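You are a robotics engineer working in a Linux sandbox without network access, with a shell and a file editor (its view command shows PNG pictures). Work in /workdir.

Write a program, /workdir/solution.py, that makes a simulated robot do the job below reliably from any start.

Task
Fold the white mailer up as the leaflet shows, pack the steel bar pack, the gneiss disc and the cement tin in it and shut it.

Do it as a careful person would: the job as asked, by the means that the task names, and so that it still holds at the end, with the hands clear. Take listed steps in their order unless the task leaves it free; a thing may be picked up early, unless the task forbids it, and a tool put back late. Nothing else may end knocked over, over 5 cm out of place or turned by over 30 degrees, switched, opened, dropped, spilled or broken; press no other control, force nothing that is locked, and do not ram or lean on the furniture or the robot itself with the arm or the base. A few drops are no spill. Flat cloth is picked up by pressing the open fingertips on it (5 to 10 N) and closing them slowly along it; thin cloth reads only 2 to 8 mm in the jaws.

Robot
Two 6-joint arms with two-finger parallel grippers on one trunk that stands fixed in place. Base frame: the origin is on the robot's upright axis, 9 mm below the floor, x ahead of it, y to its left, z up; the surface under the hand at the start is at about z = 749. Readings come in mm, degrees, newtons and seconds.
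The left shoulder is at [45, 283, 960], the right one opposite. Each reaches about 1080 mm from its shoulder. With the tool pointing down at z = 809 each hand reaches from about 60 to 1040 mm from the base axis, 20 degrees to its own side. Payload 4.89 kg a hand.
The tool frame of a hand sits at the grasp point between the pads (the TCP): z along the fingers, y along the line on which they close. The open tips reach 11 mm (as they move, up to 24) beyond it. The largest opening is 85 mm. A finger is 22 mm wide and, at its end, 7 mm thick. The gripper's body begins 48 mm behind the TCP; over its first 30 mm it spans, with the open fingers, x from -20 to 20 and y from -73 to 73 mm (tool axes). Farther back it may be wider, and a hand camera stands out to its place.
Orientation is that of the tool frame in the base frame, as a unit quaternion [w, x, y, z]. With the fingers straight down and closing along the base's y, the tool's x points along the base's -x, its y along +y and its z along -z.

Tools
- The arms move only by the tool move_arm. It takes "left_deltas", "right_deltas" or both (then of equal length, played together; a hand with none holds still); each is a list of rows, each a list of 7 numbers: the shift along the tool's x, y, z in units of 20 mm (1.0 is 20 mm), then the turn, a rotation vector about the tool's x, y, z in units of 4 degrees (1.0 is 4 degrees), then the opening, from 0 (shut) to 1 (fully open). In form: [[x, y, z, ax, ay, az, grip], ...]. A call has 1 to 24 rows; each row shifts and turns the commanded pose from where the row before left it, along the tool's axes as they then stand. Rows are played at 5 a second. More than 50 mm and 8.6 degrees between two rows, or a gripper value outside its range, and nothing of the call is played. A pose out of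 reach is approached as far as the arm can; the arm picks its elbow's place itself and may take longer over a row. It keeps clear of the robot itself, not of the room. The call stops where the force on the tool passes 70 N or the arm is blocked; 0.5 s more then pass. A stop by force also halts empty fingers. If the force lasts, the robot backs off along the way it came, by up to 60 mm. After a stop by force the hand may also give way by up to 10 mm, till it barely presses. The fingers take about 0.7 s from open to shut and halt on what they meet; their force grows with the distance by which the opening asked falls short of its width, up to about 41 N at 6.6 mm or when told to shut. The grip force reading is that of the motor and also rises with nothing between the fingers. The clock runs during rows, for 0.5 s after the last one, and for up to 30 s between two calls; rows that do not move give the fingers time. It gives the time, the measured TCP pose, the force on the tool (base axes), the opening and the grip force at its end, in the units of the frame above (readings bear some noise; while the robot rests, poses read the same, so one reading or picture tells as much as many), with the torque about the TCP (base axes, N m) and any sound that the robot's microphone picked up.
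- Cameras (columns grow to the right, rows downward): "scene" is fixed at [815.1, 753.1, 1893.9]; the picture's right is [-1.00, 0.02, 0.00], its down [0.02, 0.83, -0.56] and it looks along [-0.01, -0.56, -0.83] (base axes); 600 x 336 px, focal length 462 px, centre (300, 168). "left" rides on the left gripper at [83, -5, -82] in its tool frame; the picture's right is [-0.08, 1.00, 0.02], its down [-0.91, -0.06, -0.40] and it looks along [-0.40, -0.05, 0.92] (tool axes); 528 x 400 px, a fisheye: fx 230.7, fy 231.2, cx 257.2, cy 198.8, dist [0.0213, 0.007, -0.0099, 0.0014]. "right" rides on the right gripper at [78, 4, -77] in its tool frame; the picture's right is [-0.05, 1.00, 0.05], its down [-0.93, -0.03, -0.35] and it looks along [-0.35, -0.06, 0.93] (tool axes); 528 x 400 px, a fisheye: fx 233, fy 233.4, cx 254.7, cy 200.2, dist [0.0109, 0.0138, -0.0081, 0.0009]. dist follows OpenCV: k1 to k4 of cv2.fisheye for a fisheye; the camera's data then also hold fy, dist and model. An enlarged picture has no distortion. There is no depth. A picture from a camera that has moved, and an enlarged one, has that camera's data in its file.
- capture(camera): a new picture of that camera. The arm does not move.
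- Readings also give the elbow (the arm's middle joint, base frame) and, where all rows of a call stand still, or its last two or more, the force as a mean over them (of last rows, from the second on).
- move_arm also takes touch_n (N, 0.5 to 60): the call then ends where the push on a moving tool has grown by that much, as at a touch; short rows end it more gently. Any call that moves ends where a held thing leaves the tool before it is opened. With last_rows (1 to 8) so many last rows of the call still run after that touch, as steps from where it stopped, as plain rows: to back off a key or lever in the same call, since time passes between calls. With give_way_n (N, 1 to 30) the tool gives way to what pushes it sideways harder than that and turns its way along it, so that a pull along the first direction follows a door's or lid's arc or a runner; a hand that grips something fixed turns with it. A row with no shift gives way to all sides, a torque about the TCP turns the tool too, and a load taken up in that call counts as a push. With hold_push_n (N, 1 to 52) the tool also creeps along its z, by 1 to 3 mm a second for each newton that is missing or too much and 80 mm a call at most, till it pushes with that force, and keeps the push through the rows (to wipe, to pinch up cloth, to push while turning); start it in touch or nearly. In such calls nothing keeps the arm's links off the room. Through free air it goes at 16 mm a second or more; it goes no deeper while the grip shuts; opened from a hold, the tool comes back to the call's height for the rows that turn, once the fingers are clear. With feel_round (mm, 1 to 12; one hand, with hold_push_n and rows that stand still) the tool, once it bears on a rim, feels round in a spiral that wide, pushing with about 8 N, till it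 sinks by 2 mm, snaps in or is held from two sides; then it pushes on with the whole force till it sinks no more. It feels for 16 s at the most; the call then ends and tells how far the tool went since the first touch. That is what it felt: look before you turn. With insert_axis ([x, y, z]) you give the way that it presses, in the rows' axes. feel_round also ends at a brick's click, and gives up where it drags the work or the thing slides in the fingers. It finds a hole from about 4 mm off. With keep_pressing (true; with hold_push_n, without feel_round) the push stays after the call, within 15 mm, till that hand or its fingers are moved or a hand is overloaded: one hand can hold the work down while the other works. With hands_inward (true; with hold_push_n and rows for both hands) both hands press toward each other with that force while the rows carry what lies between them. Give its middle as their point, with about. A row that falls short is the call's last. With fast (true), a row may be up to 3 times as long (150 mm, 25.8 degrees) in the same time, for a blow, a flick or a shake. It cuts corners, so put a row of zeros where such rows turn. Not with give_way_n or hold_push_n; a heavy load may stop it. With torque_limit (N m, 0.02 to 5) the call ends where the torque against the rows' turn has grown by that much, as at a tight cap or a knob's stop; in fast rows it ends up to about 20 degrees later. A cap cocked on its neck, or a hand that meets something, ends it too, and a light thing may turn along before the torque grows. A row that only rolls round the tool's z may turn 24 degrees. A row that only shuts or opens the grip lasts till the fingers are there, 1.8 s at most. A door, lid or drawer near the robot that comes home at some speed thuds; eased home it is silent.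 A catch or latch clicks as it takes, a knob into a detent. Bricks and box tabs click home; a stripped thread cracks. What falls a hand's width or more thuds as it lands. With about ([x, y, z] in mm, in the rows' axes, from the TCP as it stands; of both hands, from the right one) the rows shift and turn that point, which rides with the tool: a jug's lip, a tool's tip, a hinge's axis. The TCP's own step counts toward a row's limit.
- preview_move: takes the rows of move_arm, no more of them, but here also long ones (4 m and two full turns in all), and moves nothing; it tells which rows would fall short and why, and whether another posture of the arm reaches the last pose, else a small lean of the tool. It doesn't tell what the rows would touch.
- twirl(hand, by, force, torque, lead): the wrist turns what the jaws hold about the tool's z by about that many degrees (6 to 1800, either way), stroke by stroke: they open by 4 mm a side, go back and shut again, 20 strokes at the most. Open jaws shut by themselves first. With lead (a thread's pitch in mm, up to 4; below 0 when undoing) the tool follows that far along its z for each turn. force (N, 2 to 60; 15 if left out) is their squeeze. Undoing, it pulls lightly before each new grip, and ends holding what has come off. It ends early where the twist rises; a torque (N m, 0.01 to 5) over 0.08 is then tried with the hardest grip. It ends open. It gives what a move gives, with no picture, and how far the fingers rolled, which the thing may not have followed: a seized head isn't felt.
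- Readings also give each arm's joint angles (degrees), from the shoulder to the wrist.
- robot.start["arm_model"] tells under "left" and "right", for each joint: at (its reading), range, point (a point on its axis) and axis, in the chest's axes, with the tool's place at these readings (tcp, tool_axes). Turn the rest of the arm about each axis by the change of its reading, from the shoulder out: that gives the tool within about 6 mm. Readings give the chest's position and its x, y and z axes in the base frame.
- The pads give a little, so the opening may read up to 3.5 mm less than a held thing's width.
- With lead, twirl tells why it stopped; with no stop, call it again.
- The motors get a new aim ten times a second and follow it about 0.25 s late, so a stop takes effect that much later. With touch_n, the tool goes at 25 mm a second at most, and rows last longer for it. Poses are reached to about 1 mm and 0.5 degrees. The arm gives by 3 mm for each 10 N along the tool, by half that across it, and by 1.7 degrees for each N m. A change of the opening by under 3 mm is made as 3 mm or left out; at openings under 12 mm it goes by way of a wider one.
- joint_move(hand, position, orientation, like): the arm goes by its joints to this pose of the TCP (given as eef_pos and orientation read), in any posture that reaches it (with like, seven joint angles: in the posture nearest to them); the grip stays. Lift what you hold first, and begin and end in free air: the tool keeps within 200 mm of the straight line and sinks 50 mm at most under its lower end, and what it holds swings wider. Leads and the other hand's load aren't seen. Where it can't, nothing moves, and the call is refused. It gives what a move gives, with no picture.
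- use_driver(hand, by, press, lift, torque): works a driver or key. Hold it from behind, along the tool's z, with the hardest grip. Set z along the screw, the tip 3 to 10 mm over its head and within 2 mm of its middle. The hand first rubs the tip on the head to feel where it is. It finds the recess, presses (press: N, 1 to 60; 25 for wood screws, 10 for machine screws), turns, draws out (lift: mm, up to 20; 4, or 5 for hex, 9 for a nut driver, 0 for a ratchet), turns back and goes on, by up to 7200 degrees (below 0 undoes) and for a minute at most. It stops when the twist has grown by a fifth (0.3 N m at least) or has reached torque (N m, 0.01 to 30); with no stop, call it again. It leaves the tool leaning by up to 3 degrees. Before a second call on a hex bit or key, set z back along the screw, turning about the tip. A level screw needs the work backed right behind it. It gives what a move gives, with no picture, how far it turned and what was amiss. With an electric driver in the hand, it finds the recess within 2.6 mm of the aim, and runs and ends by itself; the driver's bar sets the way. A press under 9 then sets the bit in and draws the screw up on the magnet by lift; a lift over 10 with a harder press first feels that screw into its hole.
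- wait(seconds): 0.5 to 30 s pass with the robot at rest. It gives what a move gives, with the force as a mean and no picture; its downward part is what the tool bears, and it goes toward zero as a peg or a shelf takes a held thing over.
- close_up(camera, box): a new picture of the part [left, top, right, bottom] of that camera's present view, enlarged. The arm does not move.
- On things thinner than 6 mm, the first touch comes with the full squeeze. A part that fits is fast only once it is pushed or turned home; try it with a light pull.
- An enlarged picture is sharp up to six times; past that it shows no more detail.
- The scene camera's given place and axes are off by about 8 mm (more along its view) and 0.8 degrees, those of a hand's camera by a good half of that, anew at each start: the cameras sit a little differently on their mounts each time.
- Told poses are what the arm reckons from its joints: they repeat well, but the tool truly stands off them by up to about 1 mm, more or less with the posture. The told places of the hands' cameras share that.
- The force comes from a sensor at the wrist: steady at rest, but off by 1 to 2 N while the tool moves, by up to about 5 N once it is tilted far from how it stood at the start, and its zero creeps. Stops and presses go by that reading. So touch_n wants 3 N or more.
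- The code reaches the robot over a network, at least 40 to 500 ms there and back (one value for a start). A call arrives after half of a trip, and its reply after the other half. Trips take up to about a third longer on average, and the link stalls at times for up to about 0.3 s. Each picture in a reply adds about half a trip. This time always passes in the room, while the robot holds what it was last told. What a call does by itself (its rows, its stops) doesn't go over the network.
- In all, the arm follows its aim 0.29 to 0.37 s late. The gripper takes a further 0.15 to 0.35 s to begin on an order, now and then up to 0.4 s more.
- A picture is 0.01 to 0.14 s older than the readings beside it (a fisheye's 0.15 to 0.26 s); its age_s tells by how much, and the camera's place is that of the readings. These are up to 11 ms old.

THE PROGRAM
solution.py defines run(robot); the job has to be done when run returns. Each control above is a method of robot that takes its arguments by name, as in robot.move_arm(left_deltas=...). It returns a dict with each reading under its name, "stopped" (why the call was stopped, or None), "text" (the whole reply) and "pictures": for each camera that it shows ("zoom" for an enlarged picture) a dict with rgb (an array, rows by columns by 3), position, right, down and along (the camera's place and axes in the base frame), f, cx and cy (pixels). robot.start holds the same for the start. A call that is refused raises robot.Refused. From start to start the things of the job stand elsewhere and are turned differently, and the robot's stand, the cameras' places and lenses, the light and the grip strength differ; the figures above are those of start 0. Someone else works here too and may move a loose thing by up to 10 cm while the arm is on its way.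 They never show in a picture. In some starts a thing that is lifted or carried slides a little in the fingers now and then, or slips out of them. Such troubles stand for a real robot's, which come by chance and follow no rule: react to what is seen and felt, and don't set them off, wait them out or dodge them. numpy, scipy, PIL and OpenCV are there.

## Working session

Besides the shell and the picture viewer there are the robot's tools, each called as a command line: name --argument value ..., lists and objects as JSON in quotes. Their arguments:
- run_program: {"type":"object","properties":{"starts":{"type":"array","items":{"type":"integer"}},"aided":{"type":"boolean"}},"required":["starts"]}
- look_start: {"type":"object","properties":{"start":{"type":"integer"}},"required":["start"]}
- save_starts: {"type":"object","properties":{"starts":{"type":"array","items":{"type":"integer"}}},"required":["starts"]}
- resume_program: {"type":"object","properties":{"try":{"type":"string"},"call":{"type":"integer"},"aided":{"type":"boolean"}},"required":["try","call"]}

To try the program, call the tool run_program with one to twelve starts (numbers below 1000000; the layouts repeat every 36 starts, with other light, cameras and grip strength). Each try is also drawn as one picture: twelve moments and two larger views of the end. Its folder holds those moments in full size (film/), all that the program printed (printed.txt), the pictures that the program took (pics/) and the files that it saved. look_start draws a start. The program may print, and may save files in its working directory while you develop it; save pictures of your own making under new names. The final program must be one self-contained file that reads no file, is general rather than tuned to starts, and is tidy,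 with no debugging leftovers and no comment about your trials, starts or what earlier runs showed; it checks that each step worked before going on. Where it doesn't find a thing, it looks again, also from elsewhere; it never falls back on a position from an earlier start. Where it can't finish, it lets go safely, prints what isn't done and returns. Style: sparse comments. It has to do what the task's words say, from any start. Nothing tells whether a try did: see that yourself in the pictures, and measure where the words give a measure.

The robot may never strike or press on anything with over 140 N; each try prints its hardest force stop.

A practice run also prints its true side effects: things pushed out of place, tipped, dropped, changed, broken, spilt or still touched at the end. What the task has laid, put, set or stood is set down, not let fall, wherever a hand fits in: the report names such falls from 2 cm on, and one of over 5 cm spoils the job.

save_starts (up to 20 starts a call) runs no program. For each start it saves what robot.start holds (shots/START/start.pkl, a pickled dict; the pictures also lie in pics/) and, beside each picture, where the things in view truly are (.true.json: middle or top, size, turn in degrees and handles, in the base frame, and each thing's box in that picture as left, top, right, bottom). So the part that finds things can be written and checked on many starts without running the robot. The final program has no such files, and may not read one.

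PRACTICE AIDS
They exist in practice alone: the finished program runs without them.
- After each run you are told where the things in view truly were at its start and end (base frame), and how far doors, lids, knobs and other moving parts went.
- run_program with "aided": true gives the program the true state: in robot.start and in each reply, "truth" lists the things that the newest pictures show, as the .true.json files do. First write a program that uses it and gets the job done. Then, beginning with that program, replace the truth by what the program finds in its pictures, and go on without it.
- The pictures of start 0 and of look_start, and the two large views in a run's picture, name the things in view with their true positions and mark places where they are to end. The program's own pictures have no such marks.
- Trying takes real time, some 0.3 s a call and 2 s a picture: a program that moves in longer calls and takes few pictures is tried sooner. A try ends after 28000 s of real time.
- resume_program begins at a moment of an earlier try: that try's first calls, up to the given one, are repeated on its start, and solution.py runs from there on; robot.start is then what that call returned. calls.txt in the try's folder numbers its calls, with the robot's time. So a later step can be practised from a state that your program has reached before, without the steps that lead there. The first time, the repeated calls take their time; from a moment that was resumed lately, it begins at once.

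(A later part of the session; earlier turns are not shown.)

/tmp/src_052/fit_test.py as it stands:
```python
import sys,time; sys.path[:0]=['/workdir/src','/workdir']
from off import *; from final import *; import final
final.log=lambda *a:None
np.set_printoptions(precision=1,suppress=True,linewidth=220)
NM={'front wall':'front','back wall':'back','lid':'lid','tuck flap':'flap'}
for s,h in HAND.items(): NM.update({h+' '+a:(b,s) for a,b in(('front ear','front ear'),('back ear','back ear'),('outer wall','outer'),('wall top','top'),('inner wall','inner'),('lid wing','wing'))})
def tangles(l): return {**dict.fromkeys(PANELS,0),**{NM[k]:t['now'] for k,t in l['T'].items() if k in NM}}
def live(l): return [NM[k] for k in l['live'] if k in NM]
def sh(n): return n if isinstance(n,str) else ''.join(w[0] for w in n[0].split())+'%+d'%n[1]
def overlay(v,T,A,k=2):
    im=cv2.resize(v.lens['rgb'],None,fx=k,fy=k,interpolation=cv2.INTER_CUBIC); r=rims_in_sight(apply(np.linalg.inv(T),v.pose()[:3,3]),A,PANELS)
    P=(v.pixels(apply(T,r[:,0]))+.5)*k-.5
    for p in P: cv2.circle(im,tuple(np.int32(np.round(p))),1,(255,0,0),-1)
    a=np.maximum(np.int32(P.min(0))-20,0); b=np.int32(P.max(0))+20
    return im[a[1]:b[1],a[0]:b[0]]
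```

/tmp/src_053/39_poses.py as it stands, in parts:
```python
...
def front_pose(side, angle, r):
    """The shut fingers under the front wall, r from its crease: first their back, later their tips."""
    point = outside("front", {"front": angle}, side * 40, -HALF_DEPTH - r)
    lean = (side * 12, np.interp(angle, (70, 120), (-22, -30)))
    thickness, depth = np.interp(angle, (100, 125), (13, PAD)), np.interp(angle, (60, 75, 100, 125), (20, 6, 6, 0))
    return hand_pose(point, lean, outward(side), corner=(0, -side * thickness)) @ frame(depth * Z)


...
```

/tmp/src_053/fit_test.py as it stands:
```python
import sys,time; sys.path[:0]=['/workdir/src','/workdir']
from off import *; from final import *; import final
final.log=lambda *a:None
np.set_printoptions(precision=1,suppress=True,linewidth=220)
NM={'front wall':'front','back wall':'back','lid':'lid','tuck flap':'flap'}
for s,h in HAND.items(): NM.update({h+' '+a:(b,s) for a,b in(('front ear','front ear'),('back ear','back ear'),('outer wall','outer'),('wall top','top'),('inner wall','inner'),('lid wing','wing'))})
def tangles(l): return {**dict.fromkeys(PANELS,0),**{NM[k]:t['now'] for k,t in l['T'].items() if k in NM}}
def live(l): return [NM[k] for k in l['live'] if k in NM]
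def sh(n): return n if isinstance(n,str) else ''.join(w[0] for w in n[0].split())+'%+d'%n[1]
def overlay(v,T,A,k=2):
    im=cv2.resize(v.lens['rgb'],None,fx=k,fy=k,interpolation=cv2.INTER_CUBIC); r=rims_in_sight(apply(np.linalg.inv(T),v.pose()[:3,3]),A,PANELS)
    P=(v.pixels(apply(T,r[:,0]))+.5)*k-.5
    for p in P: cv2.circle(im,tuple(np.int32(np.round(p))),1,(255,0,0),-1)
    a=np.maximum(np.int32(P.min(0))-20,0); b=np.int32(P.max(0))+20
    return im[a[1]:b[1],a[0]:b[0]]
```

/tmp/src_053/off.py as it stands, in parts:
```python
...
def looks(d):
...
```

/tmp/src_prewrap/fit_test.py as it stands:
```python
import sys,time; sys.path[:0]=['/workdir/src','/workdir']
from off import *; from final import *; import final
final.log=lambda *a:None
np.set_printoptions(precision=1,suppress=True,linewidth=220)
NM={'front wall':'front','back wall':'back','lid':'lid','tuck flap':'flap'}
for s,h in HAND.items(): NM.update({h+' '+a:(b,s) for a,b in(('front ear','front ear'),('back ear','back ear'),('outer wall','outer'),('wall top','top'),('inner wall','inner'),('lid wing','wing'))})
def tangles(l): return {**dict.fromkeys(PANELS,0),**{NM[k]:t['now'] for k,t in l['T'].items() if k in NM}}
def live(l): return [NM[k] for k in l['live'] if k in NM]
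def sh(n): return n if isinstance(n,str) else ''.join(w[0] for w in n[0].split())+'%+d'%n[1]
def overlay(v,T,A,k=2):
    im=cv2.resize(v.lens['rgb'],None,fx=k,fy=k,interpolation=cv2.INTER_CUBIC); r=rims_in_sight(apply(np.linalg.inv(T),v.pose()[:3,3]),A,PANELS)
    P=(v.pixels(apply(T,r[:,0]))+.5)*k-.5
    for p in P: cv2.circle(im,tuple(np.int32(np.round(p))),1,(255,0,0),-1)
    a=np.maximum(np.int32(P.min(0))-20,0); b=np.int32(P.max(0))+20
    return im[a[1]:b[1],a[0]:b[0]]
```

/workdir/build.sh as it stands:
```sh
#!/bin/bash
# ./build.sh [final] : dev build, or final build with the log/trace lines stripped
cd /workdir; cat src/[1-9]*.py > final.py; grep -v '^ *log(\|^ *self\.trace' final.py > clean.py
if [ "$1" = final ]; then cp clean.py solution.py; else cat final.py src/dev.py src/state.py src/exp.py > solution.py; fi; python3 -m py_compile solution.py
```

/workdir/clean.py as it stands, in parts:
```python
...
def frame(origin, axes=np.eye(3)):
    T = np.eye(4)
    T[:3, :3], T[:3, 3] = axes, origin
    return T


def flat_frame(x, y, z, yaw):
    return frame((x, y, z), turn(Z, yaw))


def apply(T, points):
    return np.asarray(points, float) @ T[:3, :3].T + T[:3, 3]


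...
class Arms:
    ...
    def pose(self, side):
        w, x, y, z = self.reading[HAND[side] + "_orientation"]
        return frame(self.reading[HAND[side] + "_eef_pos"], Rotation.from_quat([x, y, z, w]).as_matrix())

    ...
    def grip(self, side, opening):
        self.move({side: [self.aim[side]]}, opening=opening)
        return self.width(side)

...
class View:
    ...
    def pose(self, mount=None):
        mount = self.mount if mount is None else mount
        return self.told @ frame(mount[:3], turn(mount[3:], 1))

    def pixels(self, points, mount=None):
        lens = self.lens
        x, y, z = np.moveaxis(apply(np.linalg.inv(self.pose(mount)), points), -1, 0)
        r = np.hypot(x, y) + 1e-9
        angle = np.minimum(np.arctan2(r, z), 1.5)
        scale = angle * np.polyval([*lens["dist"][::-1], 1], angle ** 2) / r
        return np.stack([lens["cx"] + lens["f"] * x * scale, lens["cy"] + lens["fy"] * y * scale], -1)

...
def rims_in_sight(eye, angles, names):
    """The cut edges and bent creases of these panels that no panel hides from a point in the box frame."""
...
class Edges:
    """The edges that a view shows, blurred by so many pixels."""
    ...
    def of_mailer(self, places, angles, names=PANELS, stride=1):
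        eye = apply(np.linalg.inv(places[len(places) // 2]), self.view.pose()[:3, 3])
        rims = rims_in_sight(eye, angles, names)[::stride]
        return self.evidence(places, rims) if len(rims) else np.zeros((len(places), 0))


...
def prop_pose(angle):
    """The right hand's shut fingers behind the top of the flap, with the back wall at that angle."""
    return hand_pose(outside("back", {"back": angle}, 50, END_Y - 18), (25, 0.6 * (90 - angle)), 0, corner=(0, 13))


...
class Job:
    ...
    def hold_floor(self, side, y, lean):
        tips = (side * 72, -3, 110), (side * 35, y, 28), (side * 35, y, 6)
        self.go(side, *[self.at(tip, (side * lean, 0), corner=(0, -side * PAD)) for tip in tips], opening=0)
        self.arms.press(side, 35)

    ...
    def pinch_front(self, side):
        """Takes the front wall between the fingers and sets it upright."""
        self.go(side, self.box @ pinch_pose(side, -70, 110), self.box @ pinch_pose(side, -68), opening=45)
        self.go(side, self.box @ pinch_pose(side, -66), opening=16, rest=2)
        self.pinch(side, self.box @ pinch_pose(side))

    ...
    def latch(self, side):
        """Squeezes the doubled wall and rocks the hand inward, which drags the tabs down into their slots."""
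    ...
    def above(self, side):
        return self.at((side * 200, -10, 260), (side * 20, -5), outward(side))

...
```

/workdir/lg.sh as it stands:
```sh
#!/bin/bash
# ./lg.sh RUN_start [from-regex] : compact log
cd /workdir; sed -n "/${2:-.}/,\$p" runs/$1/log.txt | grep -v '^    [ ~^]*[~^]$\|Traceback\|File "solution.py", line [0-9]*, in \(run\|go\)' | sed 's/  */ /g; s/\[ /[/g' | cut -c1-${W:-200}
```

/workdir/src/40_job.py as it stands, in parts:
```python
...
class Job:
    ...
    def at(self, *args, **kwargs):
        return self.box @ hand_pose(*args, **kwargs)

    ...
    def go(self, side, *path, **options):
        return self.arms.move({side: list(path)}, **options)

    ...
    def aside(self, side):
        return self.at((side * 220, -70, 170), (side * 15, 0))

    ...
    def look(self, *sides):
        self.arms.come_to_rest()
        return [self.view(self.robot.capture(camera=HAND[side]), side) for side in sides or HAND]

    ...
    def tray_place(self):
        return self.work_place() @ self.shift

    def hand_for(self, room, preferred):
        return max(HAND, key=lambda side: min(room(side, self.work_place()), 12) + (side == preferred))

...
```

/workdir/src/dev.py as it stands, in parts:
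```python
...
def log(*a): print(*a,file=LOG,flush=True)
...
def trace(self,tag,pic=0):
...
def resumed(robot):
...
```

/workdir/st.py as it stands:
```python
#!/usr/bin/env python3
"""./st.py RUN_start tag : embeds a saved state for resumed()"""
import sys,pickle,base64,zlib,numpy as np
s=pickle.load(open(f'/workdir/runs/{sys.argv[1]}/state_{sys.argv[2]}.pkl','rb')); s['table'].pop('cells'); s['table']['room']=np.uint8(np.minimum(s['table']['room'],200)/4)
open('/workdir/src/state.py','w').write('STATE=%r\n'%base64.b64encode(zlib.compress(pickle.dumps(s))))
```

```bash
cd /workdir && ./lg.sh 052_start96 '^-- 8' | sed -n '5,26p' | cut -c1-190; ./lg.sh 052_start103 '^-- 8' | sed -n '5,19p' | cut -c1-190;  ./lg.sh 060_start147 '^-- 6' | sed -n '5,12p' | cut -c1-190; ./lg.sh 060_start147 '^-- 8' | sed -n '5,12p' | cut -c1-190
```

```text
198 427.6 level l[-50 -61 40] e1 w3 F[-1 -1 -1] r[83 0 71] e1 w53 F[1 0 2] box [-1 0 0 0] fw=90 liw=92 low=90 lwt=87 l=1 rbe=90 rfe=94 riw=12 row=90 rwt=71
200 431.1 near l[-49 -61 40] e1 w3 F[4 1 -1] r[92 0 24] e5 w44 F[-4 -1 9] box [1 0 0 0] bw=89 fw=90 liw=92 low=90 lwt=87 rbe=90 rfe=92 riw=61 row=90 rwt=98
202 440.0 righted l[-48 -61 40] e2 w3 F[5 2 -2] r[96 -1 29] e10 w21 F[-3 -3 19] box [2 1 0 0] bw=89 fw=90 liw=92 low=90 lwt=87 rbe=90 rfe=91 riw=62 row=89 rwt=98
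203 441.3 lean l[-48 -61 40] e2 w3 F[3 1 -2] r[95 1 30] e11 w23 F[-1 -6 19] box [0 1 0 0] bw=89 fw=90 liw=92 low=90 lwt=87 rbe=90 rfe=90 riw=67 row=90 rwt=94
204 442.5 lean l[-49 -61 40] e2 w3 F[3 2 -2] r[97 1 31] e12 w25 F[-3 -4 21] box [0 1 0 0] bw=89 fw=90 liw=92 low=90 lwt=87 rbe=90 rfe=90 riw=68 row=90 rwt=93
205 443.7 lean l[-49 -61 40] e2 w3 F[3 2 -3] r[97 1 32] e13 w26 F[-2 -4 24] box [0 1 0 0] bw=89 fw=90 liw=92 low=90 lwt=87 rbe=90 rfe=90 riw=68 row=90 rwt=93
206 444.8 lean l[-49 -61 40] e2 w3 F[3 2 -3] r[98 1 33] e14 w28 F[-4 -7 25] box [0 1 0 0] bw=89 fw=89 liw=92 low=90 lwt=87 rbe=90 rfe=90 riw=69 row=90 rwt=93
207 446.0 lean l[-49 -61 40] e2 w3 F[3 2 -3] r[99 1 34] e15 w29 F[-3 -7 29] box [0 1 0 0] bw=89 fw=89 liw=92 low=90 lwt=87 rbe=90 rfe=90 riw=69 row=90 rwt=92
 >> 209 stopped in row 3 (right hand): the held thing left the tool; the commanded pose is now the measured one
211 454.1 righted l[-46 -61 40] e1 w3 F[4 1 0] r[98 0 24] e4 w21 F[-7 -3 8] box [3 1 0 0] bw=89 fw=89 liw=92 low=90 lwt=87 rbe=90 rfe=90 riw=76 row=89 rwt=89
212 455.4 lean l[-46 -61 40] e2 w3 F[5 4 -1] r[98 2 25] e5 w23 F[-2 -4 9] box [2 2 0 0] bw=89 fw=89 liw=92 low=90 lwt=87 rbe=90 rfe=91 riw=81 row=90 rwt=84
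213 456.7 lean l[-46 -61 40] e1 w3 F[4 3 -1] r[99 2 26] e6 w24 F[-2 -4 9] box [2 2 0 0] bw=89 fw=89 liw=92 low=90 lwt=87 rbe=92 rfe=93 riw=82 row=90 rwt=84
214 457.9 lean l[-47 -61 40] e1 w3 F[3 3 -1] r[100 2 27] e7 w26 F[-4 -3 13] box [2 2 0 0] bw=89 fw=89 liw=92 low=90 lwt=87 rbe=94 rfe=94 riw=82 row=90 rwt=83
215 459.0 lean l[-47 -61 40] e1 w3 F[3 3 -1] r[101 2 28] e8 w28 F[-5 -5 15] box [2 2 0 0] bw=89 fw=89 liw=92 low=90 lwt=87 rbe=94 rfe=94 riw=83 row=90 rwt=82
216 460.1 lean l[-47 -61 40] e1 w3 F[3 3 -1] r[102 2 29] e10 w30 F[-2 -6 17] box [2 2 0 0] bw=89 fw=89 liw=92 low=90 lwt=87 rbe=94 rfe=94 riw=84 row=90 rwt=82
220 466.0 righted l[-47 -61 40] e1 w3 F[3 0 1] r[100 0 20] e0 w16 F[-2 0 1] box [3 0 -1 0] bw=89 fw=89 liw=92 low=90 lwt=87 rbe=90 rfe=90 riw=96 row=89 rwt=75
221 467.4 lean l[-47 -61 41] e1 w3 F[1 2 1] r[100 2 23] e3 w18 F[-2 -2 4] box [2 2 0 1] bw=89 fw=89 liw=92 low=90 lwt=87 rbe=92 rfe=92 riw=100 row=90 rwt=72
222 468.6 lean l[-48 -61 40] e1 w3 F[0 1 -1] r[103 2 22] e2 w14 F[1 -1 3] box [0 1 0 0] bw=89 fw=89 liw=92 low=90 lwt=87 rbe=90 rfe=90 riw=109 row=90 rwt=71
 >> 223 heard: click, click
223 469.8 lean l[-49 -61 40] e1 w3 F[-3 0 -1] r[104 2 22] e2 w17 F[4 -1 4] box [0 1 0 0] bw=89 fw=90 liw=92 low=90 lwt=87 rbe=90 rfe=90 riw=100 row=90 rwt=81
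 fits 0.60 0.60 {'lid': 1, 'flap': -1, ('outer', 1): 89}
 fits 0.43 0.43 {'lid': 1, 'flap': 0, ('outer', 1): 61}
227 399.9 level l[-50 -61 40] e1 w3 F[0 1 -2] r[83 0 72] e1 w53 F[2 0 2] box [0 0 0 0] fw=90 liw=99 low=90 lwt=80 l=1 rbe=90 rfe=91 riw=12 row=90 rwt=71
229 403.5 near l[-49 -61 40] e1 w3 F[4 1 0] r[92 0 24] e5 w42 F[-1 -1 8] box [1 1 0 0] bw=89 fw=90 liw=99 low=90 lwt=80 rbe=90 rfe=90 riw=61 row=90 rwt=99
231 407.4 righted l[-49 -61 40] e2 w3 F[5 1 -1] r[97 0 28] e9 w21 F[-4 -3 15] box [1 1 0 0] bw=89 fw=90 liw=99 low=90 lwt=80 rbe=90 rfe=90 riw=67 row=89 rwt=95
232 408.5 lean l[-49 -61 40] e1 w3 F[4 2 -1] r[96 1 29] e9 w23 F[0 -4 17] box [1 2 1 0] bw=89 fw=90 liw=99 low=90 lwt=80 rbe=90 rfe=91 riw=72 row=90 rwt=90
233 409.3 lean l[-49 -61 40] e1 w3 F[3 2 -2] r[97 2 30] e11 w24 F[-3 -2 15] box [0 1 1 0] bw=89 fw=90 liw=99 low=90 lwt=80 rbe=91 rfe=92 riw=73 row=90 rwt=90
234 410.2 lean l[-49 -61 40] e1 w3 F[4 3 -1] r[97 2 31] e12 w26 F[-4 -2 18] box [1 2 1 0] bw=89 fw=90 liw=99 low=90 lwt=80 rbe=92 rfe=92 riw=73 row=90 rwt=89
235 411.0 lean l[-49 -61 40] e1 w3 F[3 3 -2] r[98 2 32] e13 w27 F[-3 -2 20] box [1 2 1 0] bw=89 fw=90 liw=99 low=90 lwt=80 rbe=93 rfe=94 riw=74 row=90 rwt=89
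236 411.9 lean l[-49 -61 40] e1 w3 F[3 3 -2] r[99 2 32] e14 w29 F[-2 -3 23] box [1 2 1 0] bw=89 fw=90 liw=99 low=90 lwt=80 rbe=94 rfe=94 riw=74 row=90 rwt=88
 >> 238 stopped in row 3 (right hand): the held thing left the tool; the commanded pose is now the measured one
240 417.5 righted l[-49 -61 40] e1 w3 F[4 1 0] r[98 0 22] e3 w19 F[-1 0 4] box [1 1 0 0] bw=89 fw=90 liw=99 low=90 lwt=80 rbe=90 rfe=90 riw=87 row=89 rwt=81
241 418.5 lean l[-49 -61 40] e1 w3 F[4 3 0] r[98 2 25] e5 w20 F[-1 -2 8] box [1 2 0 1] bw=89 fw=90 liw=99 low=90 lwt=80 rbe=93 rfe=93 riw=91 row=90 rwt=77
242 419.4 lean l[-49 -61 40] e1 w3 F[3 3 0] r[98 2 26] e6 w22 F[-1 -1 7] box [1 2 0 1] bw=89 fw=89 liw=99 low=90 lwt=80 rbe=93 rfe=93 riw=92 row=90 rwt=77
243 420.3 lean l[-49 -61 40] e1 w3 F[3 3 0] r[99 1 26] e7 w24 F[-1 -1 10] box [1 2 0 1] bw=89 fw=89 liw=99 low=90 lwt=80 rbe=93 rfe=93 riw=92 row=90 rwt=76
244 421.2 lean l[-49 -61 40] e1 w3 F[2 3 -1] r[100 2 26] e7 w25 F[-1 -2 10] box [1 2 1 1] bw=89 fw=89 liw=99 low=90 lwt=80 rbe=93 rfe=93 riw=93 row=90 rwt=76
 >> 245 heard: click, click
141 284.2 level l[-83 0 73] e2 w54 F[-1 0 3] r[50 -62 42] e1 w3 F[1 1 -2] box [1 -1 0 0] bw=72 fw=90 lbe=99 lfe=92 liw=29 low=90 lwt=53 rbe=89 rfe=90
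145 292.3 upright l[-83 0 72] e1 w53 F[0 0 1] r[50 72 224] e1 w0 F[0 1 -2] box [7 -2 -1 0] bw=89 fw=84 lbe=91 lfe=92 liw=31 low=90 lwt=56 l=2 tf=1
147 295.3 near l[-94 -1 19] e1 w34 F[0 -1 2] r[50 72 224] e1 w0 F[0 1 -2] box [0 -3 -2 0] bw=88 fw=85 lbe=90 lfe=90 liw=67 low=89 lwt=92 l=2 tf=1
149 299.5 righted l[-99 0 20] e1 w9 F[0 -1 -1] r[50 72 224] e1 w0 F[0 1 -2] box [1 -1 0 0] bw=89 fw=84 lbe=90 lfe=90 liw=118 low=90 lwt=61 l=2 tf=1
150 300.6 lean l[-100 2 23] e3 w12 F[0 -1 5] r[50 72 224] e1 w0 F[0 1 -2] box [1 1 0 1] bw=89 fw=84 lbe=90 lfe=90 liw=108 low=90 lwt=72 l=3 tf=1
151 301.5 lean l[-101 1 23] e4 w14 F[0 -2 5] r[50 72 224] e1 w0 F[0 1 -2] box [1 1 0 1] bw=89 fw=84 lbe=90 lfe=90 liw=101 low=90 lwt=79 l=3 tf=1
 >> 152 heard: click, click
152 302.4 lean l[-102 2 23] e4 w16 F[0 -1 6] r[50 72 224] e1 w0 F[0 1 -2] box [1 1 0 1] bw=89 fw=84 lbe=90 lfe=90 liw=100 low=90 lwt=80 l=3 tf=1
175 345.7 level l[-50 -61 40] e1 w3 F[0 -1 -2] r[83 0 72] e1 w53 F[2 1 2] box [-1 0 1 0] fw=90 liw=96 low=90 lwt=84 l=1 rbe=90 rfe=90 riw=12 row=90 rwt=71
177 348.7 near l[-50 -61 40] e1 w3 F[2 -1 -2] r[95 0 19] e1 w35 F[-1 1 2] box [0 1 0 0] bw=89 fw=90 liw=96 low=90 lwt=84 rbe=90 rfe=90 riw=60 row=90 rwt=99
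179 352.7 righted l[-50 -61 40] e1 w3 F[0 -1 -1] r[99 0 20] e1 w9 F[1 1 0] box [-1 0 0 0] bw=89 fw=90 liw=96 low=90 lwt=84 rbe=90 rfe=90 riw=120 row=90 rwt=60
180 353.8 lean l[-51 -61 41] e1 w3 F[-2 1 -1] r[100 2 22] e2 w12 F[3 0 3] box [-2 1 1 1] bw=89 fw=90 liw=96 low=90 lwt=84 rbe=90 rfe=90 riw=108 row=90 rwt=72
181 354.7 lean l[-51 -61 41] e1 w3 F[-2 1 -2] r[101 2 22] e2 w14 F[3 0 4] box [-2 1 1 1] bw=89 fw=90 liw=96 low=90 lwt=84 rbe=90 rfe=90 riw=101 row=90 rwt=79
 >> 182 heard: click, click
182 355.6 lean l[-51 -61 41] e1 w3 F[-2 1 -1] r[102 2 22] e3 w16 F[3 0 5] box [-2 1 1 1] bw=89 fw=90 liw=96 low=90 lwt=84 rbe=90 rfe=90 riw=97 row=90 rwt=84
 >> 183 right hand out of reach, approached as far as the arm can: row 1 (row 1: the arm can't take that pose from this posture; short by 0.0 mm and 4.0 degrees)
```

```bash
cd /workdir && cat src/off.py | head -40; cat > /tmp/e1.py <<'EOF'
import sys; sys.path[:0]=['/workdir/src']
from fit_test import *
from PIL import Image
L=[l for l in looks('060_start174') if l['tag']=='inspect']
l=L[2]; print(l['n'])
A=tangles(l); m=l['T']['white mailer']; T=flat_frame(*m['centre'][:2],l['box'][2,3],m['yaw'])
ims=[cv2.resize(v.lens['rgb'],None,fx=1.5,fy=1.5) for v in l['V']]
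ov=[]
for v in l['V']:
    im=cv2.resize(v.lens['rgb'],None,fx=1.5,fy=1.5)
    for a,c in((91,(0,255,0)),(0,(255,0,0))):
        r=rims_in_sight(apply(np.linalg.inv(T),v.pose()[:3,3]),{**A,('front ear',-1):a},[('front ear',-1)])
        for p in (v.pixels(apply(T,r[:,0]))+.5)*1.5-.5:
            if np.isfinite(p).all(): cv2.circle(im,tuple(np.int32(np.round(p))),1,c,-1)
        e=Edges(v).of_mailer(T[None],{**A,('front ear',-1):a},[('front ear',-1)])[0]; print(v.side,a,len(e),np.nansum(e))
    ov.append(im)
Image.fromarray(np.vstack([np.hstack(ims),np.hstack(ov)])).save('/workdir/pics/m.png')
EOF
python3 /tmp/e1.py
```

```text
"""offline helpers"""
import numpy as np, json, cv2, glob, pickle
def load(f):
    c=json.load(open(f[:-4]+'.json')); c={k:(np.array(v) if isinstance(v,list) else v) for k,v in c.items()}
    c['rgb']=cv2.imread(f)[:,:,::-1].copy(); return c
def project(c,P):
    d=np.asarray(P,float)-c['position']; x,y,z=d@c['right'],d@c['down'],d@c['along']
    if c.get('model')=='fisheye':
        r=np.hypot(x,y)+1e-9; t=np.arctan2(r,z); k=c['dist']; s=t*(1+k[0]*t**2+k[1]*t**4+k[2]*t**6+k[3]*t**8)/r
        s=np.where(t<1.25,s,1e3)
    else: s=1/np.maximum(z,1e-3)
    return np.stack([c['cx']+c['f']*x*s,c['cy']+c.get('fy',c['f'])*y*s],-1)
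def warp(c,P):
    u=project(c,P).astype(np.float32); return cv2.remap(c['rgb'],u[...,0],u[...,1],cv2.INTER_LINEAR)
def truth(i):
    T={}
    for f in glob.glob(f'/workdir/shots/{i}/pics/*.true.json'):
        for t in json.load(open(f))['things']: T[t['name']]=t
    return T
def start(i): return pickle.load(open(f'/workdir/shots/{i}/start.pkl','rb'))
def true_box(i):
    import final
    m=truth(i)['white mailer']; return final.flat_frame(*m['centre'][:2],m['foot_top_z'][0],m['yaw'])
def start_views(i):
    import final
    s=start(i); a=final.Arms(type('R',(),{'start':s})); return [final.View(s['pictures'][final.HAND[h]],h,np.zeros(6),a.pose(h),a.width(h)) for h in(-1,1)]
def xyyaw(T): return np.r_[T[:3,3],np.degrees(np.arctan2(T[1,0],T[0,0]))]
def saved_views(d):
    import final
    o,T=pickle.load(open(f'/workdir/runs/{d}/views.pkl','rb')); M={1:np.zeros(6),-1:np.zeros(6)}
    return [(t,final.View(p,s,M[s],H,w)) for t,p,s,H,w in o],T
def show(ims,cols,f='/workdir/pics/m.png'):
    ims=[np.uint8(np.clip(np.nan_to_num(i),0,255)) for i in ims]; ims=[np.dstack([i]*3) if i.ndim==2 else i[...,::-1] for i in ims]
    h=max(i.shape[0] for i in ims); w=max(i.shape[1] for i in ims); ims=[np.pad(i,((0,h-i.shape[0]+2),(0,w-i.shape[1]+2),(0,0))) for i in ims]
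    while len(ims)%cols: ims.append(ims[0]*0)
    cv2.imwrite(f,np.vstack([np.hstack(ims[r:r+cols]) for r in range(0,len(ims),cols)]))
def looks(d):
    import final
    f=open(f'/workdir/runs/{d}/looks.pkl','rb'); out=[]
    while True:
175
1 91 37 37.09713010543338
1 0 39 3.6159823434946183
-1 91 57 32.48665052042578
-1 0 45 15.828583907051941
```

View /workdir/pics/m.png

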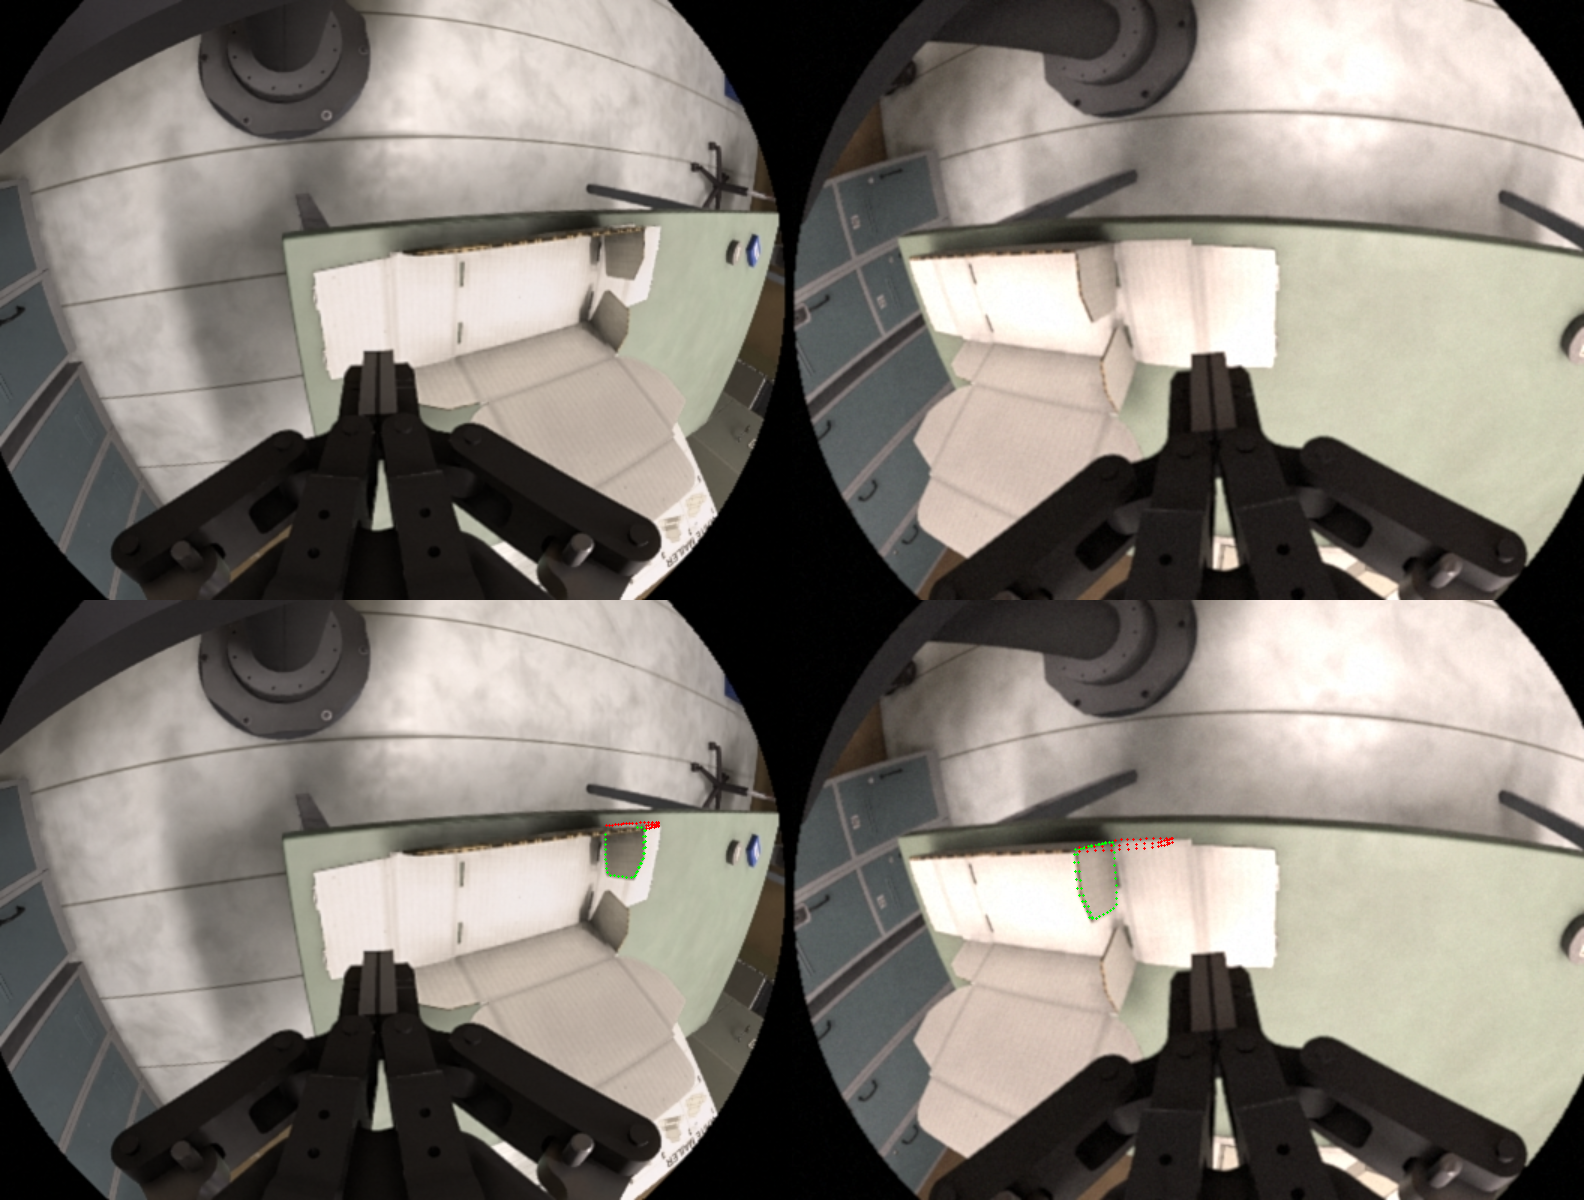

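```bash
cd /workdir
grep -n "def front_pose" -A22 src/39_poses.py; sed -n 86,91p runs/060_start162/calls.txt; grep -h -A1 "^-- 3" runs/060_start*/log.txt runs/052_start*/log.txt | grep held | sed 's/  */ /g' | cut -c1-150; ./st.py 060_start162 3; cat > src/exp.py <<'EOF'
def run(robot):
    r,j=resumed(robot); self=j
    side = self.hand_for(front_room, -1)
    def push(angle, r=50):
        return self.box @ front_pose(side, angle, r)
    self.hold_floor(-side, 14, 22); j.trace('hold')
    self.go(side, frame(80 * Z) @ push(0, 74), frame(15 * Z) @ push(0, 74), push(-2, 68), opening=0); j.trace('under')
    try:
        self.go(side, *[push(a, 61) for a in range(0, 70, 10)], speed=90); j.trace('60')
        for a in np.linspace(75, 150, 8):
            self.go(side, push(a), speed=90); j.trace('%d'%a,a>130)
    except Failed as e: log(e); j.trace('x',1)
    j.look()
    log(self.arms.reading['text'])
EOF
./build.sh
```

```text
30:def front_pose(side, angle, r):
31-    """The shut fingers under the front wall, r from its crease: first their back, later their tips."""
32-    point = outside("front", {"front": angle}, side * 40, -HALF_DEPTH - r)
33-    lean = (side * 12, np.interp(angle, (70, 120), (-22, -30)))
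34-    thickness, depth = np.interp(angle, (100, 125), (13, PAD)), np.interp(angle, (60, 75, 100, 125), (20, 6, 6, 0))
35-    return hand_pose(point, lean, outward(side), corner=(0, -side * thickness)) @ frame(depth * Z)
36-
37-
38-def ear_pose(side, end, angle, r):
39-    """The shut fingers behind an ear. At the back the hand starts out leaning, to pass under the lid's wing."""
40-    x = EAR_X + r * cos(angle) + 13 * sin(angle)
41-    y = HALF_DEPTH + 2 - r * sin(angle) + 13 * cos(angle)
42-    ducked = np.interp(angle, (20, 100), (1, 0)) * (end > 0)
43-    lean = (side * (20 + 15 * ducked), -8 * (end > 0) - 10 * ducked)
44-    return hand_pose((side * x, end * y + 8 * ducked, 20), lean, side * 60 * ducked - 90)
45-
46-
47-def side_pose(side, angle, r):
48-    """The back of the shut fingers under the edge of a side panel."""
49-    point = outside(("outer", side), {("outer", side): angle}, side * (SIDE_X + r), 0)
50-    lean = side * vec(np.interp(angle, (20, 80), (30, 15)), np.interp(angle, (20, 80), (14, 0)))
51-    return hand_pose(point, lean, corner=(0, side * 13)) @ frame(25 * Z)
52-
86 141.8 s move_arm
87 143.5 s move_arm
88 149.5 s move_arm
89 152.2 s move_arm
90 154.1 s move_arm
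91 154.9 s move_arm
148 239.6 held l[-30 19 3] e4 w0 F[-1 3 34] r[ 40 -28 28] e4 w0 F[ 0 -10 6] box [-1 4 2 0] bw=80 fw=142 lbe=-2 lfe=-15 rbe=-2 rfe=-15
 89 163.6 held l[-40 -27 28] e4 w0 F[ 3 -11 5] r[27 17 3] e3 w0 F[ 6 4 35] box [-3 4 -1 0] bw=81 fw=143 lbe=-7 lfe=-17 rbe=-7 rfe=-17
114 197.0 held l[-40 -28 27] e4 w0 F[ 2 -11 6] r[28 17 3] e2 w0 F[ 7 2 34] box [-1 4 -1 0] bw=80 fw=143 lbe=-5 lfe=-18 rbe=-5 rfe=-18
142 242.1 held l[-40 -28 27] e4 w0 F[ 2 -11 7] r[28 16 3] e2 w0 F[ 6 1 33] box [-2 2 -1 0] bw=81 fw=145 lbe=-5 lfe=-24 rbe=-5 rfe=-24
104 196.8 held l[-40 -27 28] e4 w0 F[ 1 -9 9] r[27 15 3] e3 w0 F[ 5 4 33] box [-2 2 -1 0] bw=80 fw=144 lbe=-4 lfe=-21 rbe=-4 rfe=-21
132 246.4 held l[-39 -29 28] e5 w0 F[ 2 -9 6] r[28 15 3] e2 w0 F[ 7 3 34] box [-1 1 -1 0] bw=81 fw=144 lbe=-5 lfe=-21 rbe=-5 rfe=-21
118 217.7 held l[-40 -27 27] e4 w0 F[ 0 -10 8] r[26 17 3] e3 w0 F[ 2 6 33] box [-3 4 -1 0] bw=81 fw=143 lbe=-5 lfe=-18 rbe=-5 rfe=-18
100 185.9 held l[-40 -26 27] e3 w0 F[ -1 -10 6] r[27 18 3] e3 w0 F[ 5 5 34] box [-3 3 -1 0] bw=80 fw=144 lbe=-4 lfe=-22 rbe=-4 rfe=-22
156 264.5 held l[-41 -27 27] e4 w0 F[ 1 -10 4] r[28 17 3] e2 w0 F[ 9 3 35] box [-2 3 -1 0] bw=80 fw=144 lbe=-3 lfe=-22 rbe=-3 rfe=-22
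144 288.8 held l[-29 20 3] e4 w0 F[-1 5 35] r[ 40 -28 28] e5 w0 F[-2 -7 7] box [0 4 1 0] bw=79 fw=142 lbe=-1 lfe=-14 rbe=-1 rfe=-14
150 266.5 held l[-30 18 3] e4 w0 F[-3 4 33] r[ 39 -30 27] e5 w0 F[-1 -7 7] box [-1 4 2 0] bw=79 fw=141 lbe=-1 lfe=-12 rbe=-1 rfe=-12
129 244.7 held l[-30 18 3] e3 w0 F[-2 -1 36] r[ 41 -29 26] e4 w0 F[ -3 -10 8] box [0 4 1 0] bw=80 fw=143 lfe=-18 rfe=-18
141 216.4 held l[-40 -28 27] e4 w0 F[ 1 -8 7] r[26 19 3] e3 w0 F[ 5 4 34] box [-2 3 -1 0] bw=80 fw=143 lfe=-18 rfe=-18
103 190.3 held l[-40 -29 27] e4 w0 F[ 2 -12 6] r[28 18 3] e3 w0 F[ 5 6 33] box [-2 4 -1 0] bw=80 fw=143 lfe=-18 rfe=-18
116 210.0 held l[-40 -27 27] e4 w0 F[ -1 -10 5] r[27 16 3] e2 w0 F[ 7 6 34] box [-3 3 -2 0] bw=81 fw=143 lbe=-6 lfe=-19 rbe=-6 rfe=-19
114 201.8 held l[-40 -28 27] e4 w0 F[ 1 -9 6] r[27 16 3] e2 w0 F[ 6 4 34] box [-3 3 -1 0] bw=80 fw=143 lfe=-18 rfe=-18
140 244.3 held l[-41 -27 27] e4 w0 F[ 0 -10 5] r[27 17 3] e2 w0 F[ 4 4 34] box [-3 3 -1 0] bw=81 fw=144 lbe=-5 lfe=-22 rbe=-5 rfe=-22
118 234.0 held l[-40 -27 27] e4 w0 F[ 2 -11 8] r[27 17 3] e2 w0 F[ 5 1 35] box [-1 3 -1 0] bw=80 fw=145 lfe=-24 rfe=-24
103 199.8 held l[-41 -27 28] e4 w0 F[ 1 -10 8] r[27 18 3] e3 w0 F[ 4 2 33] box [-2 2 -1 0] bw=80 fw=144 lfe=-20 rfe=-20
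103 173.5 held l[-40 -27 27] e4 w0 F[ 0 -10 7] r[28 18 3] e3 w0 F[ 4 5 34] box [-2 4 -1 0] bw=80 fw=144 lbe=-6 lfe=-22 rbe=-6 rfe=-22
113 219.5 held l[-41 -28 26] e4 w0 F[ -2 -11 9] r[26 18 3] e3 w0 F[ 4 4 34] box [-5 4 -1 0] bw=80 fw=144 lfe=-22 rfe=-22
127 221.8 held l[-39 -28 28] e5 w0 F[-1 -9 6] r[26 16 3] e3 w0 F[ 7 3 33] box [-3 4 -1 0] bw=81 fw=142 lbe=-6 lfe=-16 rbe=-6 rfe=-16
 90 190.0 held l[-39 -29 28] e5 w0 F[ 2 -9 7] r[28 17 3] e2 w0 F[ 4 4 34] box [-3 3 -1 0] bw=81 fw=143 lbe=-5 lfe=-17 rbe=-5 rfe=-17
```

resume_program --try "060_start162" --call 85 --aided true

```text
start 162: the program ran to its end; ended at 155 s after 19 calls; force stops 0; side effects: sp box is still touched; sp box front is still touched; picture: runs/061_start162/film.png
truly, at the start (base frame, mm): white mailer middle [717.0, 263.0, 747.0], turned -119.0 degrees; steel bar pack middle [930.0, 464.0, 754.0], turned 3.0 degrees; white mailer inside top [721.0, 261.0, 749.0], turned -119.0 degrees; gneiss disc middle [427.0, -134.0, 755.0], turned 87.0 degrees; cement tin middle [502.0, -10.0, 754.0], turned 62.0 degrees; white mailer right inner wall middle [618.0, 84.0, 747.0], turned to 0.0 degrees (shut 90.0, open 0.0); white mailer right wall top middle [635.0, 114.0, 747.0], turned to 0.0 degrees (shut 90.0, open 0.0); white mailer right back ear middle [735.0, 107.0, 747.0], turned to 0.0 degrees (shut 90.0, open 0.0); white mailer right outer wall middle [652.0, 145.0, 747.0], turned to 0.0 degrees (shut 90.0, open 0.0); white mailer right lid wing middle [823.0, 72.0, 747.0], turned to 0.0 degrees (shut 90.0, open 0.0); white mailer right front ear middle [575.0, 196.0, 747.0], turned to -0.0 degrees (shut 90.0, open 0.0); white mailer front wall middle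 [636.0, 308.0, 747.0], turned to 0.0 degrees (shut 90.0, open 0.0); white mailer left front ear middle [699.0, 419.0, 747.0], turned to -0.0 degrees (shut 90.0, open 0.0); white mailer back wall middle [799.0, 218.0, 747.0], turned to -0.0 degrees (shut 90.0, open 0.0); white mailer lid middle [878.0, 173.0, 747.0], turned to -0.0 degrees (shut 90.0, open 0.0); white mailer left outer wall middle [783.0, 381.0, 747.0], turned to 0.0 degrees (shut 90.0, open 0.0)
truly, at the end (base frame, mm): white mailer middle [612.0, 204.0, 747.0], turned -122.0 degrees; steel bar pack middle [930.0, 464.0, 754.0], turned 3.0 degrees; white mailer inside top [615.0, 202.0, 749.0], turned -122.0 degrees; gneiss disc middle [427.0, -134.0, 755.0], turned 87.0 degrees; cement tin middle [525.0, -172.0, 754.0], turned 61.0 degrees; white mailer front wall middle [581.0, 223.0, 766.0], turned to 144.3 degrees (shut 90.0, open 0.0); white mailer back wall middle [669.0, 168.0, 779.0], turned to 79.4 degrees (shut 90.0, open 0.0); white mailer left front ear middle [643.0, 333.0, 773.0], turned to -21.3 degrees (shut 90.0, open 0.0); white mailer right outer wall middle [540.0, 90.0, 747.0], turned to 0.0 degrees (shut 90.0, open 0.0); white mailer right back ear middle [601.0, 60.0, 777.0], turned to -0.7 degrees (shut 90.0, open 0.0); white mailer right front ear middle [509.0, 121.0, 773.0], turned to -21.3 degrees (shut 90.0, open 0.0); white mailer left outer wall middle [684.0, 318.0, 747.0], turned to 0.0 degrees (shut 90.0, open 0.0); white mailer lid middle [683.0, 159.0, 868.0], turned to -0.0 degrees (shut 90.0, open 0.0); white mailer right wall top middle [521.0, 60.0, 747.0], turned to 0.1 degrees (shut 90.0, open 0.0); white mailer left back ear middle [737.0, 276.0, 777.0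], turned to -0.7 degrees (shut 90.0, open 0.0); white mailer right lid wing middle [622.0, 62.0, 869.0], turned to 0.0 degrees (shut 90.0, open 0.0)
truly, parts that move: white mailer right inner wall turns from 90 (shut) to 0 (open) degrees: 0 at the start, 0 to 0 on the way, -0 at the end; white mailer right wall top turns from 90 (shut) to 0 (open) degrees: 0 at the start, 0 to 0.1 on the way, 0.1 at the end; white mailer right back ear turns from 90 (shut) to 0 (open) degrees: 0 at the start, -12.8 to 0 on the way, -0.7 at the end; white mailer right outer wall turns from 90 (shut) to 0 (open) degrees: 0 at the start, 0 to 0.4 on the way, 0 at the end; white mailer right lid wing turns from 90 (shut) to 0 (open) degrees: 0 at the start, 0 to 0 on the way, 0 at the end; white mailer right front ear turns from 90 (shut) to 0 (open) degrees: -0 at the start, -21.3 to -0 on the way, -21.3 at the end; white mailer front wall turns from 90 (shut) to 0 (open) degrees: 0 at the start, -4.3 to 144.3 on the way, 144.3 at the end; white mailer left front ear turns from 90 (shut) to 0 (open) degrees: -0 at the start, -21.3 to -0 on the way, -21.3 at the end
```

```bash
cd /workdir && ./lg.sh 061_start162 | cut -c1-170 | head -32
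```

```text
 3 139.6 hold l[-220 -66 171] e1 w0 F[0 0 0] r[28 13 3] e0 w0 F[9 -3 33] box [-2 -1 0 0] bw=80 fw=1
 4 144.7 under l[-34 -134 -24] e2 w0 F[0 0 0] r[28 13 3] e0 w0 F[9 -3 35] box [-2 -1 0 0] bw=80 fw=1
 5 146.2 60 l[-34 -99 31] e2 w0 F[-1 -5 0] r[27 16 3] e2 w0 F[7 1 34] box [-3 2 0 0] bw=79 fw=57
 6 147.1 75 l[-36 -86 38] e2 w0 F[2 -3 -3] r[27 16 3] e2 w0 F[7 0 34] box [-3 2 0 0] bw=79 fw=71
 7 148.0 85 l[-36 -77 41] e2 w0 F[0 -3 -2] r[27 16 3] e2 w0 F[7 1 34] box [-3 2 0 0] bw=79 fw=80
 8 148.9 96 l[-36 -68 42] e2 w0 F[1 -4 1] r[27 16 3] e2 w0 F[7 0 34] box [-3 2 0 0] bw=79 fw=90
 9 149.8 107 l[-37 -57 41] e2 w0 F[1 -4 -1] r[27 16 3] e2 w0 F[7 0 34] box [-3 2 0 0] bw=79 fw=102
 10 150.8 117 l[-37 -47 42] e2 w0 F[1 -5 0] r[27 16 3] e2 w0 F[6 1 34] box [-3 2 0 0] bw=79 fw=113
 11 151.7 128 l[-38 -39 39] e2 w0 F[0 -4 0] r[27 16 3] e2 w0 F[7 1 34] box [-3 2 0 0] bw=79 fw=124
 13 152.6 139 l[-38 -32 33] e3 w0 F[1 -6 2] r[27 16 3] e2 w0 F[6 1 34] box [-3 2 0 0] bw=79 fw=135 lfe=-2 rfe=-2
 15 153.6 150 l[-38 -28 29] e6 w0 F[2 -10 10] r[27 16 3] e2 w0 F[6 2 33] box [-3 2 0 0] bw=79 fw=143 lfe=-16 rfe=-16
 ~~ drift right [-2.2 0.9 0.4] 0.37
 ~~ drift left [-2.4 0. -4. ] 0.25
clock: 154.7
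left_eef_pos: [597.7, 259.7, 794.1]
left_orientation: [0.276, 0.839, 0.468, 0.034]
left_wrist_force: [-8.0, 2.5, 8.0]
left_mean force: [-8.33, 3.44, 9.04]
left_wrist_torque: [0.03, 0.14, -0.03]
left_grip_width: 0.0
left_grip_force: 26.8
left_joint angles: [-9.8, 28.3, 0.0, 129.5, 173.3, 61.5, -127.5]
left_elbow: [260.2, 446.8, 1334.0]
right_eef_pos: [602.9, 163.7, 770.5]
right_orientation: [0.058, 0.267, 0.943, 0.192]
right_wrist_force: [-1.9, -5.5, 33.4]
right_mean force: [-1.76, -5.69, 33.38]
right_still pressing with: 35
right_wrist_torque: [-0.04, -0.1, -0.11]
right_grip_width: 0.0
right_grip_force: 30.0
right_joint angles: [34.7, 49.6, 0.0, 85.9, 157.0, 81.2, 68.0]
```

```bash
cd /workdir && ./st.py 060_start162 6; cat > src/exp.py <<'EOF'
def run(robot):
    r,j=resumed(robot); self=j; arms=j.arms; side=-1
    j.box=j.tray_place(); arms.opening[-1]=0; arms.opening[1]=0
    r.capture(camera='left'); r.capture(camera='scene')
    j.trace('start')
    def P(z,lean=0,x=100): return self.at((side * x, 0, z), (-side*lean, -3), opening=10)
    for w in (14,20):
        arms.grip(side,w); j.trace('open')
        for z in (18,14,10):
            self.go(side,P(z),speed=15); j.trace('z%d'%z)
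        self.go(side,P(20),speed=15); j.trace('up')
    arms.grip(side,16)
    self.go(1, self.box @ prop_pose(80), frame(45 * Z) @ self.box @ prop_pose(80), self.above(1)); j.trace('unpropped')
    self.go(1,self.aside(1))
    self.pinch_front(1)
    self.latch(side); j.trace('end')
EOF
./build.sh
```

```text
(no output)
```

resume_program --try "060_start162" --call 149 --aided true

```text
start 162: the program ran to its end; ended at 352 s after 48 calls; force stops 1, the hardest at 70 N; side effects: sp box front is still touched; picture: runs/062_start162/film.png
truly, at the start (base frame, mm): white mailer middle [717.0, 263.0, 747.0], turned -119.0 degrees; steel bar pack middle [930.0, 464.0, 754.0], turned 3.0 degrees; white mailer inside top [721.0, 261.0, 749.0], turned -119.0 degrees; gneiss disc middle [427.0, -134.0, 755.0], turned 87.0 degrees; cement tin middle [502.0, -10.0, 754.0], turned 62.0 degrees; white mailer right inner wall middle [618.0, 84.0, 747.0], turned to 0.0 degrees (shut 90.0, open 0.0); white mailer right wall top middle [635.0, 114.0, 747.0], turned to 0.0 degrees (shut 90.0, open 0.0); white mailer right back ear middle [735.0, 107.0, 747.0], turned to 0.0 degrees (shut 90.0, open 0.0); white mailer right outer wall middle [652.0, 145.0, 747.0], turned to 0.0 degrees (shut 90.0, open 0.0); white mailer right lid wing middle [823.0, 72.0, 747.0], turned to 0.0 degrees (shut 90.0, open 0.0); white mailer right front ear middle [575.0, 196.0, 747.0], turned to -0.0 degrees (shut 90.0, open 0.0); white mailer front wall middle [636.0, 308.0, 747.0], turned to 0.0 degrees (shut 90.0, open 0.0); white mailer left front ear middle [699.0, 419.0, 747.0], turned to -0.0 degrees (shut 90.0, open 0.0); white mailer back wall middle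 [799.0, 218.0, 747.0], turned to -0.0 degrees (shut 90.0, open 0.0); white mailer lid middle [878.0, 173.0, 747.0], turned to -0.0 degrees (shut 90.0, open 0.0); white mailer left outer wall middle [783.0, 381.0, 747.0], turned to 0.0 degrees (shut 90.0, open 0.0)
truly, at the end (base frame, mm): white mailer middle [618.0, 192.0, 751.0], turned -113.0 degrees; steel bar pack middle [930.0, 464.0, 754.0], turned 3.0 degrees; white mailer inside top [622.0, 190.0, 752.0], turned -113.0 degrees; cement tin middle [525.0, -172.0, 754.0], turned 61.0 degrees; white mailer right front ear middle [549.0, 113.0, 780.0], turned to 93.1 degrees (shut 90.0, open 0.0); white mailer front wall middle [561.0, 215.0, 783.0], turned to 88.9 degrees (shut 90.0, open 0.0); white mailer right back ear middle [616.0, 81.0, 782.0], turned to 84.8 degrees (shut 90.0, open 0.0); white mailer right outer wall middle [567.0, 67.0, 749.0], turned to 1.3 degrees (shut 90.0, open 0.0); white mailer right wall top middle [553.0, 35.0, 749.0], turned to 0.2 degrees (shut 90.0, open 0.0); white mailer back wall middle [680.0, 165.0, 781.0], turned to 80.7 degrees (shut 90.0, open 0.0); white mailer left front ear middle [625.0, 296.0, 784.0], turned to 89.5 degrees (shut 90.0, open 0.0); white mailer right lid wing middle [650.0, 51.0, 869.0], turned to 0.0 degrees (shut 90.0, open 0.0); white mailer right inner wall middle [540.0, 3.0, 749.0], turned to 0.1 degrees (shut 90.0, open 0.0); white mailer lid middle [694.0, 158.0, 870.0], turned to 0.6 degrees (shut 90.0, open 0.0); white mailer left wall top middle [673.0, 322.0, 806.0], turned to 39.6 degrees (shut 90.0, open 0.0); white mailer left inner wall middle [662.0, 294.0, 818.0], turned to 71.8 degrees (shut 90.0, open 0.0)
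truly, parts that move: white mailer right inner wall turns from 90 (shut) to 0 (open) degrees: 0 at the start, 0 to 0.1 on the way, 0.1 at the end; white mailer right wall top turns from 90 (shut) to 0 (open) degrees: 0 at the start, 0 to 0.2 on the way, 0.2 at the end; white mailer right back ear turns from 90 (shut) to 0 (open) degrees: 0 at the start, -0.7 to 149.9 on the way, 84.8 at the end; white mailer right outer wall turns from 90 (shut) to 0 (open) degrees: 0 at the start, 0 to 5 on the way, 1.3 at the end; white mailer right lid wing turns from 90 (shut) to 0 (open) degrees: 0 at the start, 0 to 0 on the way, 0 at the end; white mailer right front ear turns from 90 (shut) to 0 (open) degrees: -0 at the start, -5.9 to 163.8 on the way, 93.1 at the end; white mailer front wall turns from 90 (shut) to 0 (open) degrees: 0 at the start, 0 to 136.6 on the way, 88.9 at the end; white mailer left front ear turns from 90 (shut) to 0 (open) degrees: -0 at the start, -5.9 to 159.4 on the way, 89.5 at the end
```

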